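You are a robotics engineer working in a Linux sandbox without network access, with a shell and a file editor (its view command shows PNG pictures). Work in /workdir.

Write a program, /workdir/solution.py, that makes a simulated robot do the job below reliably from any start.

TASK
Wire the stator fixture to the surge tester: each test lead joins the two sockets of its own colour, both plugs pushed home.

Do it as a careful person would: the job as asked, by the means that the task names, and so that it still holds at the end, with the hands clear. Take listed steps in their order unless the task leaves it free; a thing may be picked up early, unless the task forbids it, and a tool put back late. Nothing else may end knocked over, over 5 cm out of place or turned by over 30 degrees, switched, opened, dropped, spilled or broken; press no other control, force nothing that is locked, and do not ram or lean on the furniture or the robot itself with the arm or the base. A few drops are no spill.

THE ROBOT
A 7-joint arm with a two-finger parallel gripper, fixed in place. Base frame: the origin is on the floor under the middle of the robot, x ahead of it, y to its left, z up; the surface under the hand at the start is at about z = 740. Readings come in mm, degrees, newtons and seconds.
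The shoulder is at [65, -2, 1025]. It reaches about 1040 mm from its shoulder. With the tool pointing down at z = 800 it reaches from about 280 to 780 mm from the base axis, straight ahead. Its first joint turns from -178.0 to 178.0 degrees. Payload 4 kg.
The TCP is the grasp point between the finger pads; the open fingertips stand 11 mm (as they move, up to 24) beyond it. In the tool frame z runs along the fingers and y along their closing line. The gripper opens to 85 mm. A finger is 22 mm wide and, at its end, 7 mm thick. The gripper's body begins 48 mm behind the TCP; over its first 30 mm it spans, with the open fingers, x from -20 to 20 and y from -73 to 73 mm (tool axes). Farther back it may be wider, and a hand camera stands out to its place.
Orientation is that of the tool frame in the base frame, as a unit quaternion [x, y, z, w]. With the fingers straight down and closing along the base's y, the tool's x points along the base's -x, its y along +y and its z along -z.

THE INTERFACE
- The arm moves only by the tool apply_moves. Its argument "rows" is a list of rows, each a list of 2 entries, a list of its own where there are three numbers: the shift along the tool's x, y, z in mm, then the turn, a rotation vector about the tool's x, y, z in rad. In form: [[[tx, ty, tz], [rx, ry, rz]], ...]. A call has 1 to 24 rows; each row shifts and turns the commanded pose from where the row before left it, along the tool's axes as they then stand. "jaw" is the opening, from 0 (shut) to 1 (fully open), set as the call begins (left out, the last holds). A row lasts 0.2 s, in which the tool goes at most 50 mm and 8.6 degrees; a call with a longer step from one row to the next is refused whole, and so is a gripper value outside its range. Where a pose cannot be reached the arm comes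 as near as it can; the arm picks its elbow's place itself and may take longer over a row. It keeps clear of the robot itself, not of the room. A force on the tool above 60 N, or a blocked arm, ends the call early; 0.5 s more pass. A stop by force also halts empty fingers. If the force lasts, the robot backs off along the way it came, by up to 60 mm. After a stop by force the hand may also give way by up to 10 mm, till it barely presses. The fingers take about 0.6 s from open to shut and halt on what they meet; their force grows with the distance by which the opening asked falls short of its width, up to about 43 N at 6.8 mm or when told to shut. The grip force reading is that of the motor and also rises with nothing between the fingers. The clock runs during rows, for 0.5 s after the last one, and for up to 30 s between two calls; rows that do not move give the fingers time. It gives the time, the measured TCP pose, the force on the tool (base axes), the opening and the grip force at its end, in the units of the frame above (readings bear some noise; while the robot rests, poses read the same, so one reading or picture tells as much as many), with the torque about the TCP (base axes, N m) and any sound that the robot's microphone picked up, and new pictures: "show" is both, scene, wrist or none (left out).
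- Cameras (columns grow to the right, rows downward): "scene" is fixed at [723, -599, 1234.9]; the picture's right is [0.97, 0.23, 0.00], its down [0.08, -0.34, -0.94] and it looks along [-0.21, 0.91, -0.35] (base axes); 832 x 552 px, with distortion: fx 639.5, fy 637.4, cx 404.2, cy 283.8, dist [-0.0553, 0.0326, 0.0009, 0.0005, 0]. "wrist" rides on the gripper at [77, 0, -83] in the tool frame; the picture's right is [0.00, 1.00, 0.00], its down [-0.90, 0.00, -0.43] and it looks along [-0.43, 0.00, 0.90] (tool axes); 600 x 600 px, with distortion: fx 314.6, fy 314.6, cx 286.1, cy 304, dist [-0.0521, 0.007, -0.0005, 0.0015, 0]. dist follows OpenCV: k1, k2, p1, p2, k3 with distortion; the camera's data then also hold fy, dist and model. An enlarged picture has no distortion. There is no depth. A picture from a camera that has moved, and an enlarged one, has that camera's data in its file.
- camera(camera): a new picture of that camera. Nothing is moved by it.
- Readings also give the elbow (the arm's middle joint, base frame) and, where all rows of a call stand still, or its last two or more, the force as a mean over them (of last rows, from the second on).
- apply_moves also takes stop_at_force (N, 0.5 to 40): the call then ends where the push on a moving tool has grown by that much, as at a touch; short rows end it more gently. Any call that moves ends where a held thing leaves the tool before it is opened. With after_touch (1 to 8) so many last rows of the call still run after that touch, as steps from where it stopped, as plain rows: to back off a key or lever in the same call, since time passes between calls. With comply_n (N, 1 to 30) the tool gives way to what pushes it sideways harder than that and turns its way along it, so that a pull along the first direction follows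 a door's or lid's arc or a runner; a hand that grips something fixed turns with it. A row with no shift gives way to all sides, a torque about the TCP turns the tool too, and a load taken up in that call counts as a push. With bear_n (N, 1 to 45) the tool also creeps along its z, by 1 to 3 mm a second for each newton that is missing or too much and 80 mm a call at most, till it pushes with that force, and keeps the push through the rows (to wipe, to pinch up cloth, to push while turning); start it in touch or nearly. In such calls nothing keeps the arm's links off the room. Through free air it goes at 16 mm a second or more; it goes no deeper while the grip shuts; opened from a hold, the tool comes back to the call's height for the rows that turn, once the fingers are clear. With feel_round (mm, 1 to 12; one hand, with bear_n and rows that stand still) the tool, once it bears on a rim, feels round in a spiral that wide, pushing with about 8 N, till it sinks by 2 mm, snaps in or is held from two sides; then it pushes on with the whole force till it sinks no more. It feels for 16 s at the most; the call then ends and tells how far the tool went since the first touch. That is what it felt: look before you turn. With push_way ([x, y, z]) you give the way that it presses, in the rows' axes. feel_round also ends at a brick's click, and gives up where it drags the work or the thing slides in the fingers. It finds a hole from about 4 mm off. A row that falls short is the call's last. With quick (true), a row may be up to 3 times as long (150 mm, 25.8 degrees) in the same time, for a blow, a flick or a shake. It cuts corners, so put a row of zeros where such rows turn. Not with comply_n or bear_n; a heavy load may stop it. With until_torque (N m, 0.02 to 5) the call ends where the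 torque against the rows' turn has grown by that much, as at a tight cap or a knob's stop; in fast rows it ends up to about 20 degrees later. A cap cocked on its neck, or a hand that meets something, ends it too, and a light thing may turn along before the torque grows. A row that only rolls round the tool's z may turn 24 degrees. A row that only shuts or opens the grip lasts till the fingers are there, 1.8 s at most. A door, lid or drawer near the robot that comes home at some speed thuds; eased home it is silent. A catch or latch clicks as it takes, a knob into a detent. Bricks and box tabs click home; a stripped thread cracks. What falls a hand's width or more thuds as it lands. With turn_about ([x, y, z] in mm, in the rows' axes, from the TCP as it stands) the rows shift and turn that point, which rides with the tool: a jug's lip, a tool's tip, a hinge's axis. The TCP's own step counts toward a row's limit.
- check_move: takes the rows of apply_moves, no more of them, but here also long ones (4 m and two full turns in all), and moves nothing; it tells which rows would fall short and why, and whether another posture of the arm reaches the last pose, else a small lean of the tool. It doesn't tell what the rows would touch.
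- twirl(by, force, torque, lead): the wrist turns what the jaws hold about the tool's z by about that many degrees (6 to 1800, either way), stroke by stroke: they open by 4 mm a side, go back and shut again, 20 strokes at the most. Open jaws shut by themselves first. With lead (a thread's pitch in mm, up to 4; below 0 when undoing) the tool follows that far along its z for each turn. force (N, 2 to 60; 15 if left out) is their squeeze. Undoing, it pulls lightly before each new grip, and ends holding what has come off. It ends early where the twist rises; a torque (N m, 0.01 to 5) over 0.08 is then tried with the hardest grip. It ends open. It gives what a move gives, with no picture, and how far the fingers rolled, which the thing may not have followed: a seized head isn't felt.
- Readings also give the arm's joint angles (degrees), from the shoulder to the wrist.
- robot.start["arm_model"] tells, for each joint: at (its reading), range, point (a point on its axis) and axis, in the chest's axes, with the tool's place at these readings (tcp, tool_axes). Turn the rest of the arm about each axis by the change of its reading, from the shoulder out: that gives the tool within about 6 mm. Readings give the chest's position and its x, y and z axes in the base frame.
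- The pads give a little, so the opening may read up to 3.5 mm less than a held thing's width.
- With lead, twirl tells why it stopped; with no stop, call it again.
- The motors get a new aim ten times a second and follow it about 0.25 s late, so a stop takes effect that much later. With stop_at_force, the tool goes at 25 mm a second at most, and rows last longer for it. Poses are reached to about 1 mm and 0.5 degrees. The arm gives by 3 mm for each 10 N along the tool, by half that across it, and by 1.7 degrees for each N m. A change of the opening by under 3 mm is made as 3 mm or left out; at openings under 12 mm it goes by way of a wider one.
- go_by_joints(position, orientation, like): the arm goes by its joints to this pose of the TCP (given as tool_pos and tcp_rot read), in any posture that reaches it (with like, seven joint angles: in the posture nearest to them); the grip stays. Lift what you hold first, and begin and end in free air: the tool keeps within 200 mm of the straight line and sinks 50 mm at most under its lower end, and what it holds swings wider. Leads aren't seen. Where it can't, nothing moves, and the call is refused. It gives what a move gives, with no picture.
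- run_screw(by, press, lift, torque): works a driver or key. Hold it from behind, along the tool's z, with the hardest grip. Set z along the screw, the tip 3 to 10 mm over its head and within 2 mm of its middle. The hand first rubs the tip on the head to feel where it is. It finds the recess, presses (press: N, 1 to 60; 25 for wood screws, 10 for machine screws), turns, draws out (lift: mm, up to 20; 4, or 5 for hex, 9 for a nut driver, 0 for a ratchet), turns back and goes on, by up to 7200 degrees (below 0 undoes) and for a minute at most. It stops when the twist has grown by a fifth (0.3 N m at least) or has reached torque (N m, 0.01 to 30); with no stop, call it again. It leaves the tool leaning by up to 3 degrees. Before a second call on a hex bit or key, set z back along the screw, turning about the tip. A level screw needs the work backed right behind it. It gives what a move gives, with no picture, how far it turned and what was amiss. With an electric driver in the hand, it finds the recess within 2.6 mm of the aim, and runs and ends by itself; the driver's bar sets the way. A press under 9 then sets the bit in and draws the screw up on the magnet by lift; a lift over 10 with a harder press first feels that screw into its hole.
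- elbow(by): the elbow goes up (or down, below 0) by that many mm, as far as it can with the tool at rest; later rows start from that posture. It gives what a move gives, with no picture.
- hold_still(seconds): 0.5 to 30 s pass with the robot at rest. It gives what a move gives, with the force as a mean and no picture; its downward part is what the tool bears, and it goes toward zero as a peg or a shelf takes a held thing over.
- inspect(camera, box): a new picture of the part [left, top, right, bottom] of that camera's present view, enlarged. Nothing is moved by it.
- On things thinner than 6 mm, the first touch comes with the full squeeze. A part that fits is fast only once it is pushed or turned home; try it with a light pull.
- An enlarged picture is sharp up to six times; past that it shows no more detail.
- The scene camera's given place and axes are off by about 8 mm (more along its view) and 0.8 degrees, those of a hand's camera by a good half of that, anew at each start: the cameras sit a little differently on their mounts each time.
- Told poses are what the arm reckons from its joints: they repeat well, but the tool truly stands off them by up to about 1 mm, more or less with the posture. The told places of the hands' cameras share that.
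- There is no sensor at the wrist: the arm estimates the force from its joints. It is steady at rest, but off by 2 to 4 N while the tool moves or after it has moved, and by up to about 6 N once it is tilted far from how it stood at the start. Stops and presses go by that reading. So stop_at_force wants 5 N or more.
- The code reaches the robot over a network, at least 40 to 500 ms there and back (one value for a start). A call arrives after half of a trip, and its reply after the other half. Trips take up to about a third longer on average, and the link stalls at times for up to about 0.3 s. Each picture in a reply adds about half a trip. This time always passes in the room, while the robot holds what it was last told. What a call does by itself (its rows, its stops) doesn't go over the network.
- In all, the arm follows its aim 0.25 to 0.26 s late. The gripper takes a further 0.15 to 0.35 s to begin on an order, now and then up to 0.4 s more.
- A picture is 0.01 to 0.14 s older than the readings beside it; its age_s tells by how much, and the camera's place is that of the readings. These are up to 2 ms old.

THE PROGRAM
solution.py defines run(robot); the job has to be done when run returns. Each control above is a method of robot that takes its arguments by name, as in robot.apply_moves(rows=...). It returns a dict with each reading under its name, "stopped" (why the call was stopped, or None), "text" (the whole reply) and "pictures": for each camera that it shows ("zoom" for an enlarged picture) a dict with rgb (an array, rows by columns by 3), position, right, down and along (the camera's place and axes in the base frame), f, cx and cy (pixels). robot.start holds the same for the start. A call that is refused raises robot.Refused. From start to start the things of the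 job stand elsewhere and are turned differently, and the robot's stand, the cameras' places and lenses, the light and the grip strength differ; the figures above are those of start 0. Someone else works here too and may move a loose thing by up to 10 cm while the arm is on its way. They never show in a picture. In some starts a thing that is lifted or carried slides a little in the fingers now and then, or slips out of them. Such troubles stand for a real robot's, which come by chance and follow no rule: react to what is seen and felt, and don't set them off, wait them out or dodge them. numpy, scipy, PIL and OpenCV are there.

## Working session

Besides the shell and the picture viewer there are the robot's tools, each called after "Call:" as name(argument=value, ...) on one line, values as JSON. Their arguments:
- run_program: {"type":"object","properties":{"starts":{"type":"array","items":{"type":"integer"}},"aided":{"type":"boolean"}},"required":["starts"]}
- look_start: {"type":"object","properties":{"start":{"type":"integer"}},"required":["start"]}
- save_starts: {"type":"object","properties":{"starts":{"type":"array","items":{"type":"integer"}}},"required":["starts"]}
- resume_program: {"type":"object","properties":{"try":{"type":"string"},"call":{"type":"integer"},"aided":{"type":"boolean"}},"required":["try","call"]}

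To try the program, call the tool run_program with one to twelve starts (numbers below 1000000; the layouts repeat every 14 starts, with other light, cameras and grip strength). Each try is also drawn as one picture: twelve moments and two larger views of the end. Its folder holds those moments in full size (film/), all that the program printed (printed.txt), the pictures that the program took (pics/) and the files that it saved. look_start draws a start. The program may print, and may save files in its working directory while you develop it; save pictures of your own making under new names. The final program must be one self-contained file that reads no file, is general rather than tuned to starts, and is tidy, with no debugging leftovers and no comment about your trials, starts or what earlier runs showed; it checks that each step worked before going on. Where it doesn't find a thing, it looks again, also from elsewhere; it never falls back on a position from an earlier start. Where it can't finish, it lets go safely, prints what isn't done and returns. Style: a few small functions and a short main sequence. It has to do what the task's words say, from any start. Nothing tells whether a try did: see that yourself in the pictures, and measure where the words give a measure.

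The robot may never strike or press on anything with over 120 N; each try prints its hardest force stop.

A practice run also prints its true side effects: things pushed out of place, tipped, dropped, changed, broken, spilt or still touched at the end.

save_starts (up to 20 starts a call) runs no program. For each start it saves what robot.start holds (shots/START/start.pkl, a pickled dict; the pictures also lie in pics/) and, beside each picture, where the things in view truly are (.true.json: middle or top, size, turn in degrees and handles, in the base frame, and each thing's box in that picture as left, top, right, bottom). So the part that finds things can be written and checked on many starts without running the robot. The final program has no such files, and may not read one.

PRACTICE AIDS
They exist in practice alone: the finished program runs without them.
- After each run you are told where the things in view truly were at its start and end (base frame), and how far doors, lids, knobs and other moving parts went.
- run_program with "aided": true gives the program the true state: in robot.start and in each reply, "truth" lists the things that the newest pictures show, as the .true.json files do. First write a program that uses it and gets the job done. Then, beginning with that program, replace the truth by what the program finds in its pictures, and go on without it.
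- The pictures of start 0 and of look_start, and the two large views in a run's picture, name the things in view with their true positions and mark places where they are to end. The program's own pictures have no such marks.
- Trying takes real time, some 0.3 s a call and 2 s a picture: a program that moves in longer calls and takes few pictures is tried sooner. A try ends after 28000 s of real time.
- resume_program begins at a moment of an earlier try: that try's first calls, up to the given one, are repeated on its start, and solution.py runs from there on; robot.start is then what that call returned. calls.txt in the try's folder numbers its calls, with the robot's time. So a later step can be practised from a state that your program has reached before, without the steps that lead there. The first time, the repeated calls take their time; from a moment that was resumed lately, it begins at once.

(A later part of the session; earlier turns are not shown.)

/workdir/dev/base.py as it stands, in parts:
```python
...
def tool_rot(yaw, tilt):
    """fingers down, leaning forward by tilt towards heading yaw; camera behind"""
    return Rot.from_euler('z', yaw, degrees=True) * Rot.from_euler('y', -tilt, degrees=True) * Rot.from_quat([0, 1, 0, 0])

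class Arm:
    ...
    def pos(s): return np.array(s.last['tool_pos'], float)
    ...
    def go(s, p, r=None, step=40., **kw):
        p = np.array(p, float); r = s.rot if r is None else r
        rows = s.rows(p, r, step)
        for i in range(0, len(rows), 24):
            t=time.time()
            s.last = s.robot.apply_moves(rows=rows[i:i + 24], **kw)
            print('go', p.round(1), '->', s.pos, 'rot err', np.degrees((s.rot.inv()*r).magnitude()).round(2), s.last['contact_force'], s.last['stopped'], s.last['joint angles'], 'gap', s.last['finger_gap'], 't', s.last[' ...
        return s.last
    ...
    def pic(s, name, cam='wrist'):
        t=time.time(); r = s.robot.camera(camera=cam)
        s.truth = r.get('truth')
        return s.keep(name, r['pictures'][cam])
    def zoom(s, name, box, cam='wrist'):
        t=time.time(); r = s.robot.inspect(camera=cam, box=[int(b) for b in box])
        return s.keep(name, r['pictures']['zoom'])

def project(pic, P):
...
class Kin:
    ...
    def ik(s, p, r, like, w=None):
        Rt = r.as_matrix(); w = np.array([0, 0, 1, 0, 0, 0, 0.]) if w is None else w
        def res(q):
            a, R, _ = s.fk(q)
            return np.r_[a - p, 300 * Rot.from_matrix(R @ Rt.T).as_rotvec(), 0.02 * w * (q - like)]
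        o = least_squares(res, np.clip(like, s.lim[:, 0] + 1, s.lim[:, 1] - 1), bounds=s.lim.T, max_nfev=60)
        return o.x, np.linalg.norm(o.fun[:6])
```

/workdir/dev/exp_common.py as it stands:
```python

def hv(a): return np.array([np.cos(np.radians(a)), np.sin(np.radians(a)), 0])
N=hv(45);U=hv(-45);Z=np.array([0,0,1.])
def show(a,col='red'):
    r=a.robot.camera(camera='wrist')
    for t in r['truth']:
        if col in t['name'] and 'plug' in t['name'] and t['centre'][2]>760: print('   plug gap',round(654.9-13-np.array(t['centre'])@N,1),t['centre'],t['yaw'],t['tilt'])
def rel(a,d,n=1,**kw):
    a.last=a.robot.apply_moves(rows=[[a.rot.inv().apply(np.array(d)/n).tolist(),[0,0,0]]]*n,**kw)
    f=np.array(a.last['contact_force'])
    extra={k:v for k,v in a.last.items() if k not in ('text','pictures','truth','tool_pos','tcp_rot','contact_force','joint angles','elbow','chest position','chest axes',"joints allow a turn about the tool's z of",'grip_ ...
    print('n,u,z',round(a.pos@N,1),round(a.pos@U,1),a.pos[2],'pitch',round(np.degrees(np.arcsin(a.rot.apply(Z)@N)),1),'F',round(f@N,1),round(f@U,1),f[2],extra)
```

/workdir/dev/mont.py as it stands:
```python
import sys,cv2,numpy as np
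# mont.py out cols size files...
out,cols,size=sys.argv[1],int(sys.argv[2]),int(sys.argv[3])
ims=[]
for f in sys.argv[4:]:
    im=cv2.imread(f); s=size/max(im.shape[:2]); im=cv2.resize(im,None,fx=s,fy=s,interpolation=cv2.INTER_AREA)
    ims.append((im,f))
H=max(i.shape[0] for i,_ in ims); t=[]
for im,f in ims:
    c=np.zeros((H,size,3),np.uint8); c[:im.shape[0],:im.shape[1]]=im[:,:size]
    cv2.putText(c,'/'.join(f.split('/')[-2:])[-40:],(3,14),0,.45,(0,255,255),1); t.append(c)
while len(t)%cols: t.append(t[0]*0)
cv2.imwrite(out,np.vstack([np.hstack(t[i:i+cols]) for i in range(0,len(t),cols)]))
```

```bash
cd /workdir && sed -n 20,28p runs/007_start7/calls.txt; cat runs/007_start7/calls.txt | tr '\n' ';'; cat dev/base.py dev/exp_common.py > solution.py; cat >> solution.py <<'EOF'
def run(robot):
    a = Arm(robot)
    u0,z0=11.1,808.6
    for i in range(5):
        d=-1.5*N+0.5*((u0-a.pos@U)*U+(z0-a.pos[2])*Z)
        rel(a,d,1)
    rel(a,0*N,1,jaw=25/85); show(a)
    a.zoom('r0',[240,330,340,430])
    R=a.rot
    rel(a,40*Z-10*N,2)
    S=np.array([564,447,740])-60*N-72*U+[0,0,48]
    sc = robot.camera(camera='scene')['pictures']['scene']
    uu,v = project(sc, S)[0]
    a.zoom('side',[uu-80,v-55,uu+60,v+38],'scene')
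    a.go(S-45*N+[0,0,100],tool_rot(45,15),jaw=1)
    p=a.pic('t0'); uu,v=project(p,S)[0]; a.zoom('t1',[uu-50,v-50,uu+50,v+50])
    a.go(S-70*N+[0,0,130]+20*U,tool_rot(135,0))
    p=a.pic('t2'); uu,v=project(p,S)[0]; a.zoom('t3',[uu-50,v-50,uu+50,v+50])
    a.go(S-20*N+[0,0,150],tool_rot(135,0))
    p=a.pic('t4'); uu,v=project(p,S)[0]; a.zoom('t5',[uu-50,v-50,uu+50,v+50]); show(a)
EOF
```

```text
20 20.1 s camera
21 20.6 s inspect
22 21.9 s apply_moves
23 23.0 s apply_moves
24 24.0 s apply_moves
25 25.0 s apply_moves
26 25.3 s camera
27 26.4 s apply_moves
28 27.4 s apply_moves
1 4.3 s go_by_joints;2 6.0 s apply_moves;3 6.3 s camera;4 7.5 s apply_moves;5 9.5 s apply_moves;6 10.5 s apply_moves;7 10.8 s inspect;8 12.5 s apply_moves;9 12.8 s inspect;10 14.1 s apply_moves;11 14.4 s camera;12 14.9 s inspect;13 15.3 s camera;14 16.9 s apply_moves;15 17.2 s camera;16 17.7 s inspect;17 18.9 s apply_moves;18 19.2 s camera;19 19.7 s inspect;20 20.1 s camera;21 20.6 s inspect;22 21.9 s apply_moves;23 23.0 s apply_moves;24 24.0 s apply_moves;25 25.0 s apply_moves;26 25.3 s camera;27 26.4 s apply_moves;28 27.4 s apply_moves;29 28.6 s apply_moves;30 28.9 s camera;31 30.1 s apply_moves;32 31.1 s apply_moves;33 32.1 s apply_moves;34 32.5 s camera;35 33.6 s apply_moves;36 34.7 s apply_moves;37 35.8 s apply_moves;38 36.1 s camera;39 37.3 s apply_moves;40 38.3 s apply_moves;41 39.3 s apply_moves;42 39.6 s camera;43 40.8 s apply_moves;44 41.1 s camera;45 41.6 s inspect;46 42.8 s apply_moves;47 43.8 s apply_moves;48 44.8 s apply_moves;49 45.9 s apply_moves;50 46.9 s apply_moves;51 47.9 s apply_moves;52 48.9 s apply_moves;53 49.9 s apply_moves;54 51.0 s apply_moves;55 52.0 s apply_moves;56 53.0 s apply_moves;57 54.0 s apply_moves;58 55.0 s apply_moves;59 56.1 s apply_moves;60 57.1 s apply_moves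;61 58.1 s apply_moves;62 58.4 s camera;
```

Call:
resume_program(try="007_start7", call=45, aided=true)

```text
start 7: the program ran to its end; ended at 62 s after 21 calls; force stops 0; side effects: none; picture: runs/008_start7/film.png
truly, at the start (base frame, mm): blue test lead middle [286.0, 517.0, 743.0]; blue test plug middle [329.0, 627.0, 746.0], turned -36.0 degrees; blue test plug middle [377.0, 592.0, 746.0], turned -36.0 degrees; green test lead middle [282.0, 386.0, 743.0]; green test plug middle [339.0, 490.0, 746.0], turned -44.0 degrees; green test plug middle [383.0, 448.0, 746.0], turned -44.0 degrees; red test lead middle [422.0, 218.0, 743.0]; red test plug middle [470.0, 325.0, 746.0], turned -39.0 degrees; red test plug middle [517.0, 288.0, 746.0], turned -39.0 degrees; black test lead middle [521.0, 41.0, 743.0]; black test plug middle [595.0, 133.0, 746.0], turned -53.0 degrees; black test plug middle [631.0, 85.0, 746.0], turned -53.0 degrees; yellow test lead middle [646.0, -12.0, 743.0]; yellow test plug middle [730.0, 71.0, 746.0], turned -60.0 degrees; yellow test plug middle [760.0, 19.0, 746.0], turned -60.0 degrees
truly, at the end (base frame, mm): blue test lead middle [286.0, 517.0, 743.0]; blue test plug middle [329.0, 627.0, 746.0], turned -36.0 degrees; blue test plug middle [377.0, 592.0, 746.0], turned -36.0 degrees; green test lead middle [282.0, 386.0, 743.0]; green test plug middle [339.0, 490.0, 746.0], turned -44.0 degrees; green test plug middle [383.0, 448.0, 746.0], turned -44.0 degrees; red test lead middle [393.0, 325.0, 754.0]; red test plug middle [460.0, 444.0, 788.0], turned -45.0 degrees; red test plug middle [522.0, 286.0, 747.0], turned -84.0 degrees; black test lead middle [521.0, 41.0, 743.0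]; black test plug middle [595.0, 133.0, 746.0], turned -53.0 degrees; black test plug middle [631.0, 85.0, 746.0], turned -53.0 degrees; yellow test lead middle [646.0, -12.0, 743.0]; yellow test plug middle [730.0, 71.0, 746.0], turned -60.0 degrees; yellow test plug middle [760.0, 19.0, 746.0], turned -60.0 degrees; surge tester middle [564.0, 447.0, 815.0], turned -45.0 degrees
n,u,z 627.6 11.2 807.7 pitch 23.7 F -14.1 -1.4 -0.4 {'stopped': None, 'time_s': 42.8, 'ft_torque': [-0.3, 0.06, 0.04], 'finger_gap': 12.8}
n,u,z 627.6 11.2 807.7 pitch 23.9 F -11.6 -1.6 -1.5 {'stopped': None, 'time_s': 43.8, 'ft_torque': [-0.27, 0.03, 0.04], 'finger_gap': 12.8}
n,u,z 627.8 11.0 808.6 pitch 24.0 F -8.7 -0.5 -3.1 {'stopped': None, 'time_s': 44.8, 'ft_torque': [-0.13, 0.16, 0.07], 'finger_gap': 12.8}
n,u,z 627.6 11.0 808.7 pitch 24.3 F -6.1 -0.7 -3.6 {'stopped': None, 'time_s': 45.9, 'ft_torque': [-0.12, 0.14, 0.06], 'finger_gap': 12.8}
n,u,z 627.5 10.9 809.4 pitch 24.5 F -2.1 -0.4 -4.3 {'stopped': None, 'time_s': 46.9, 'ft_torque': [-0.15, 0.13, 0.0], 'finger_gap': 12.8}
n,u,z 627.5 10.9 809.6 pitch 24.5 F 0.8 -0.9 -0.7 {'stopped': None, 'time_s': 48.8, 'ft_torque': [-0.09, 0.06, -0.04], 'finger_gap': 24.5}
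   plug gap 2.7 [460.0, 444.0, 788.0] -45.0 91
n,u,z 618.9 10.5 851.4 pitch 24.7 F 0.4 -0.3 -0.5 {'stopped': None, 'time_s': 50.9, 'ft_torque': [0.08, 0.05, 0.01], 'finger_gap': 24.5}
go [438.8 423.7 888. ] -> [439.7 423.1 888. ] rot err 0.23 [-0.4, 0.4, -0.1] None [83.9, 46.0, 61.6, 94.0, -53.6, 54.7, -141.7] gap 85.2 t 53.6 1.3
go [435.3 391.8 918. ] -> [435.2 391.5 918.1] rot err 0.25 [-0.6, -0.9, -0.5] None [69.6, 42.3, 43.8, 78.3, -29.7, 70.9, -68.5] gap 85.2 t 57.9 2.2
go [456.5 441.3 938. ] -> [457.1 441.7 937.3] rot err 0.55 [0.3, -0.6, -0.6] None [66.8, 47.8, 42.7, 62.5, -30.6, 80.2, -74.7] gap 85.2 t 60.1 0.8
   plug gap 2.7 [460.0, 444.0, 788.0] -45.0 91
```

```bash
cd /workdir/runs/008_start7; python3 ../../dev/mont.py ../../v/a.png 3 600 ../007_start7/i1.png r0.png side.png t1.png t3.png t5.png
```

```text
(no output)
```

View /workdir/v/a.png

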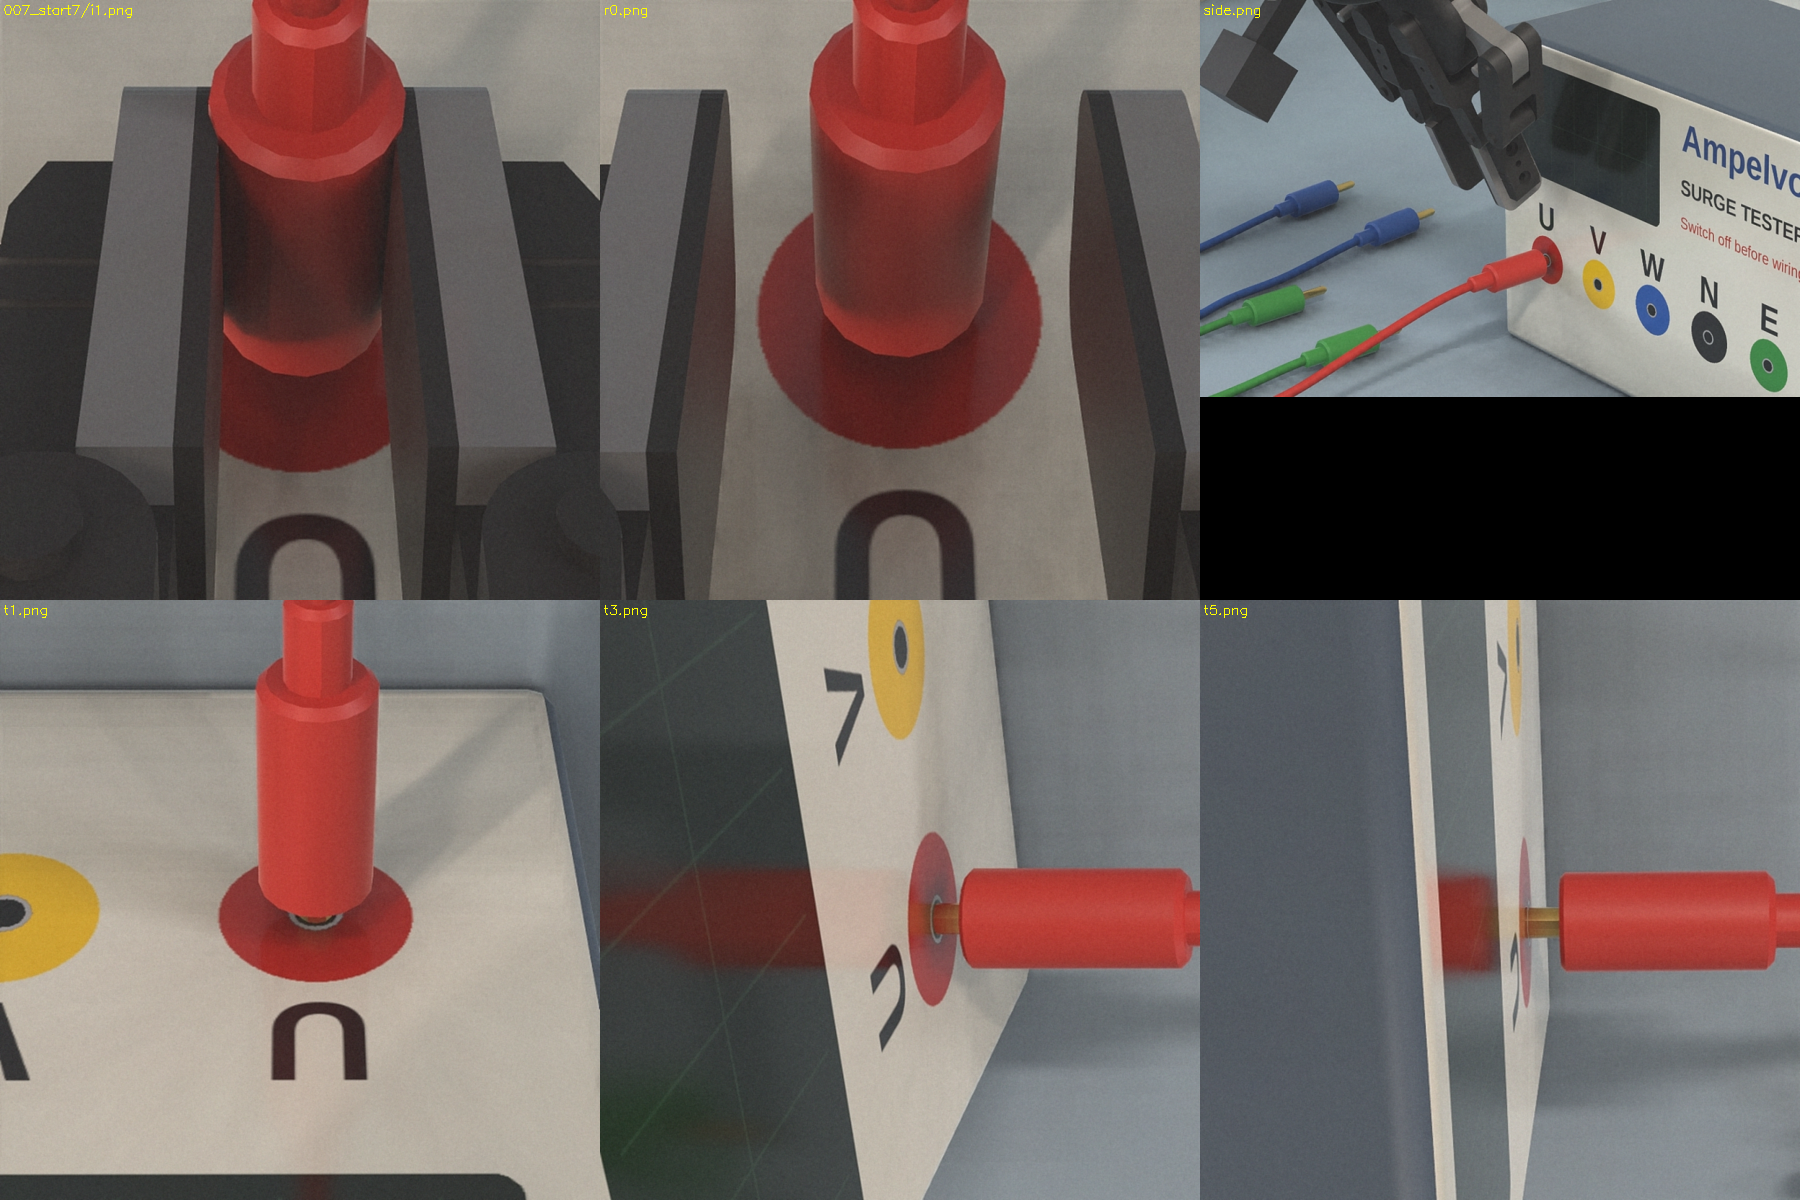

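```bash
cd /workdir && cat dev/base.py dev/exp_common.py > solution.py; cat >> solution.py <<'EOF'
def run(robot):
    a = Arm(robot)
    u0,z0=11.1,809
    for i in range(12):
        d=1.0*N+0.8*((u0-a.pos@U)*U+(z0-a.pos[2])*Z)
        rel(a,d,1)
        r=a.robot.camera(camera='wrist')
        print([ (t['centre'],t['yaw'],t['tilt']) for t in r['truth'] if 'tester' in t['name'] or ('red test plug' in t['name'] and t['centre'][2]>760)])
    print(a.last['text'])
    a.zoom('i1',[240,330,340,430])
EOF
```

```text
(no output)
```

Call:
resume_program(try="007_start7", call=45, aided=true)

```text
start 7: the program ran to its end; ended at 60 s after 25 calls; force stops 0; side effects: test lead red tester plug is still touched; picture: runs/009_start7/film.png
truly, at the start (base frame, mm): blue test lead middle [286.0, 517.0, 743.0]; blue test plug middle [329.0, 627.0, 746.0], turned -36.0 degrees; blue test plug middle [377.0, 592.0, 746.0], turned -36.0 degrees; green test lead middle [282.0, 386.0, 743.0]; green test plug middle [339.0, 490.0, 746.0], turned -44.0 degrees; green test plug middle [383.0, 448.0, 746.0], turned -44.0 degrees; red test lead middle [422.0, 218.0, 743.0]; red test plug middle [470.0, 325.0, 746.0], turned -39.0 degrees; red test plug middle [517.0, 288.0, 746.0], turned -39.0 degrees; black test lead middle [521.0, 41.0, 743.0]; black test plug middle [595.0, 133.0, 746.0], turned -53.0 degrees; black test plug middle [631.0, 85.0, 746.0], turned -53.0 degrees; yellow test lead middle [646.0, -12.0, 743.0]; yellow test plug middle [730.0, 71.0, 746.0], turned -60.0 degrees; yellow test plug middle [760.0, 19.0, 746.0], turned -60.0 degrees
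truly, at the end (base frame, mm): blue test lead middle [286.0, 517.0, 743.0]; blue test plug middle [329.0, 627.0, 746.0], turned -36.0 degrees; blue test plug middle [377.0, 592.0, 746.0], turned -36.0 degrees; green test lead middle [282.0, 386.0, 743.0]; green test plug middle [339.0, 490.0, 746.0], turned -44.0 degrees; green test plug middle [383.0, 448.0, 746.0], turned -44.0 degrees; red test lead middle [395.0, 332.0, 755.0]; red test plug middle [465.0, 452.0, 788.0], turned -45.0 degrees; red test plug middle [522.0, 286.0, 747.0], turned -87.0 degrees; black test lead middle [521.0, 41.0, 743.0]; black test plug middle [595.0, 133.0, 746.0], turned -53.0 degrees; black test plug middle [631.0, 85.0, 746.0], turned -53.0 degrees; yellow test lead middle [646.0, -12.0, 743.0]; yellow test plug middle [730.0, 71.0, 746.0], turned -60.0 degrees; yellow test plug middle [760.0, 19.0, 746.0], turned -60.0 degrees; surge tester middle [566.0, 449.0, 815.0], turned -46.0 degrees
e, 'time_s': 45.8, 'ft_torque': [-0.23, 0.07, 0.03], 'finger_gap': 12.8}
[([463.0, 448.0, 788.0], -45.0, 90), ([564.0, 447.0, 815.0], -45.0, 0)]
n,u,z 632.9 11.0 808.6 pitch 23.7 F -14.6 -0.4 -2.4 {'stopped': None, 'time_s': 47.2, 'ft_torque': [-0.22, 0.07, 0.0], 'finger_gap': 12.8}
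[([463.0, 448.0, 788.0], -45.0, 90), ([564.0, 447.0, 815.0], -45.0, 0)]
n,u,z 632.9 11.0 808.7 pitch 23.6 F -17.5 -0.1 -1.6 {'stopped': None, 'time_s': 48.7, 'ft_torque': [-0.22, 0.08, -0.01], 'finger_gap': 12.8}
[([463.0, 448.0, 788.0], -45.0, 90), ([564.0, 447.0, 815.0], -45.0, 0)]
n,u,z 633.0 11.0 808.7 pitch 23.5 F -19.0 -0.8 -0.7 {'stopped': None, 'time_s': 50.2, 'ft_torque': [-0.25, 0.09, 0.01], 'finger_gap': 12.8}
[([463.0, 448.0, 788.0], -45.0, 90), ([564.0, 447.0, 815.0], -45.0, 0)]
n,u,z 634.1 10.8 808.7 pitch 23.4 F -19.0 -0.8 -2.4 {'stopped': None, 'time_s': 51.6, 'ft_torque': [-0.19, 0.11, 0.01], 'finger_gap': 12.8}
[([463.0, 448.0, 788.0], -45.0, 90), ([564.0, 447.0, 815.0], -45.0, 0)]
n,u,z 634.1 10.8 808.7 pitch 23.4 F -19.7 -1.3 -2.3 {'stopped': None, 'time_s': 53.2, 'ft_torque': [-0.18, 0.11, 0.01], 'finger_gap': 12.8}
[([463.0, 448.0, 788.0], -45.0, 90), ([564.0, 447.0, 815.0], -45.0, 0)]
n,u,z 636.0 10.5 808.8 pitch 23.3 F -17.8 -1.3 -2.1 {'stopped': None, 'time_s': 54.7, 'ft_torque': [-0.23, 0.28, 0.0], 'finger_gap': 12.8}
[([464.0, 450.0, 788.0], -45.0, 90), ([565.0, 448.0, 815.0], -46.0, 0)]
n,u,z 635.9 10.5 808.8 pitch 23.3 F -19.0 -2.2 -1.8 {'stopped': None, 'time_s': 56.1, 'ft_torque': [-0.22, 0.28, 0.01], 'finger_gap': 12.8}
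[([464.0, 450.0, 788.0], -45.0, 90), ([565.0, 448.0, 815.0], -46.0, 0)]
n,u,z 637.9 9.7 809.1 pitch 23.2 F -18.2 -4.6 -2.4 {'stopped': None, 'time_s': 57.5, 'ft_torque': [-0.41, 0.11, -0.11], 'finger_gap': 12.8}
[([465.0, 451.0, 788.0], -45.0, 89), ([566.0, 449.0, 815.0], -46.0, 0)]
n,u,z 638.4 9.8 809.1 pitch 23.3 F -19.8 -5.4 -1.1 {'stopped': None, 'time_s': 59.1, 'ft_torque': [-0.36, 0.12, -0.1], 'finger_gap': 12.8}
[([465.0, 452.0, 788.0], -45.0, 90), ([566.0, 449.0, 815.0], -46.0, 0)]
time_s: 59.1
tool_pos: [458.3, 444.5, 809.1]
tcp_rot: [-0.378, 0.903, 0.082, 0.185]
contact_force: [-17.8, -10.2, -1.1]
ft_torque: [-0.36, 0.12, -0.1]
finger_gap: 12.8
grip_force: 30.9
joint angles: [79.4, 51.1, 51.3, 101.3, -74.1, 37.6, -123.3]
elbow: [128.1, 322.9, 1285.1]
joints allow a turn about the tool's z of: [50.0, -360.0]
chest position: [-0.3, -0.1, 1024.8]
chest axes: [[1.0, 0.0, 0.0004], [0.0, 1.0, 0.0003], [-0.0004, -0.0003, 1.0]]
```

```bash
cd /workdir/runs/009_start7; head -8 printed.txt; python3 ../../dev/mont.py ../../v/a.png 2 600 ../007_start7/i1.png i1.png
```

```text
n,u,z 632.7 11.0 808.5 pitch 23.8 F -11.2 -0.0 -1.7 {'stopped': None, 'time_s': 42.8, 'ft_torque': [-0.21, 0.1, -0.02], 'finger_gap': 12.8, 'heard': 'snap'}
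[([463.0, 448.0, 788.0], -45.0, 90), ([564.0, 447.0, 815.0], -45.0, 0)]
n,u,z 632.7 11.0 808.5 pitch 23.9 F -12.3 -0.4 -1.8 {'stopped': None, 'time_s': 44.2, 'ft_torque': [-0.2, 0.07, 0.04], 'finger_gap': 12.8}
[([463.0, 448.0, 788.0], -45.0, 90), ([564.0, 447.0, 815.0], -45.0, 0)]
n,u,z 632.9 11.0 808.6 pitch 23.7 F -14.7 -0.3 -2.3 {'stopped': None, 'time_s': 45.8, 'ft_torque': [-0.23, 0.07, 0.03], 'finger_gap': 12.8}
[([463.0, 448.0, 788.0], -45.0, 90), ([564.0, 447.0, 815.0], -45.0, 0)]
n,u,z 632.9 11.0 808.6 pitch 23.7 F -14.6 -0.4 -2.4 {'stopped': None, 'time_s': 47.2, 'ft_torque': [-0.22, 0.07, 0.0], 'finger_gap': 12.8}
[([463.0, 448.0, 788.0], -45.0, 90), ([564.0, 447.0, 815.0], -45.0, 0)]
```

View /workdir/v/a.png

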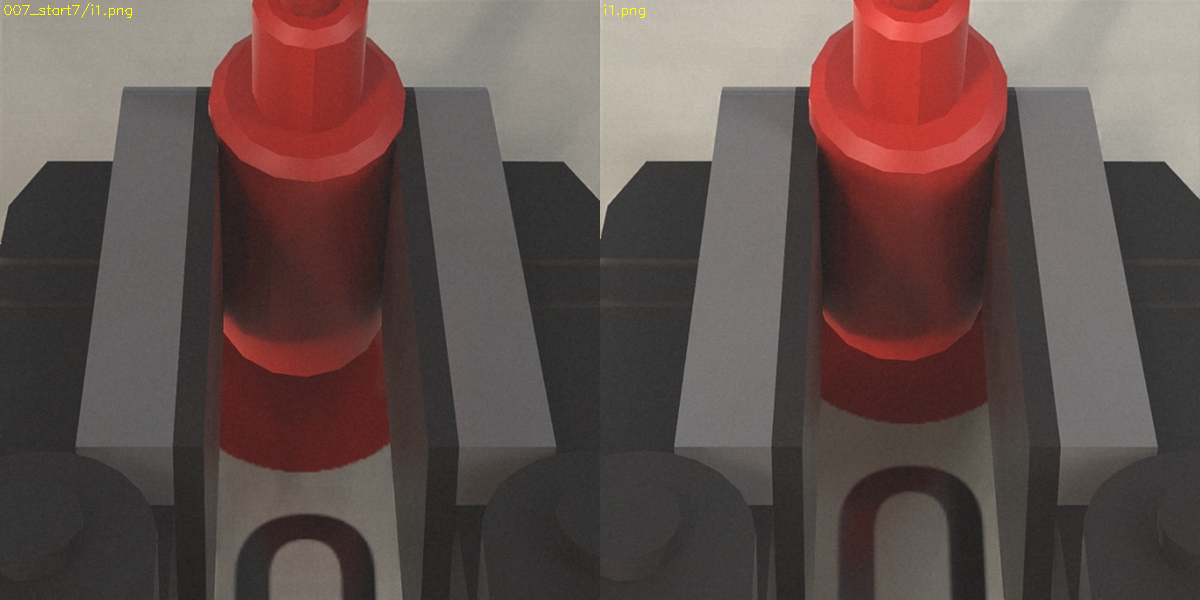

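```bash
cd /workdir && cat dev/base.py > solution.py; cat >> solution.py <<'EOF'
def hv(a): return np.array([np.cos(np.radians(a)), np.sin(np.radians(a)), 0])
def run(robot):
    a = Arm(robot); k = Kin(robot.start)
    az0=np.degrees(np.arctan2(a.pos[1],a.pos[0]-60))
    def joints(p,R,like):
        q,e=k.ik(p,R,np.array(like,float))
        try:
            t=a.last['time_s']
            a.last=robot.go_by_joints(position=p.tolist(),orientation=R.as_quat().tolist(),like=q.tolist())
            print(q.round(),'->',a.last['joint angles'],round(a.last['time_s']-t,1))
        except robot.Refused as e: print('refused',q.round(),e)
    for i,az in enumerate((np.clip(az0,-20,45),-30,10,50)):
        p=np.array([60,0,1050.])+380*hv(az)
        joints(p,tool_rot(az,15),[az+20,15,45,100,-20,60,-130])
        pic=a.pic(f'scan{i}')
        pickle.dump(a.truth,open(f'scan{i}.truth','wb'))
    if abs(az0)<20:
        p=np.array([60,0,1000.])+420*hv(10)
        joints(p,tool_rot(-60,25),[30,30,50,100,140,-50,-20])
        joints(p,tool_rot(-60,25),[-10,30,-50,100,30,50,60])
        joints(p,tool_rot(60,25),[30,30,50,100,-30,50,-60])
EOF
```

```text
(no output)
```

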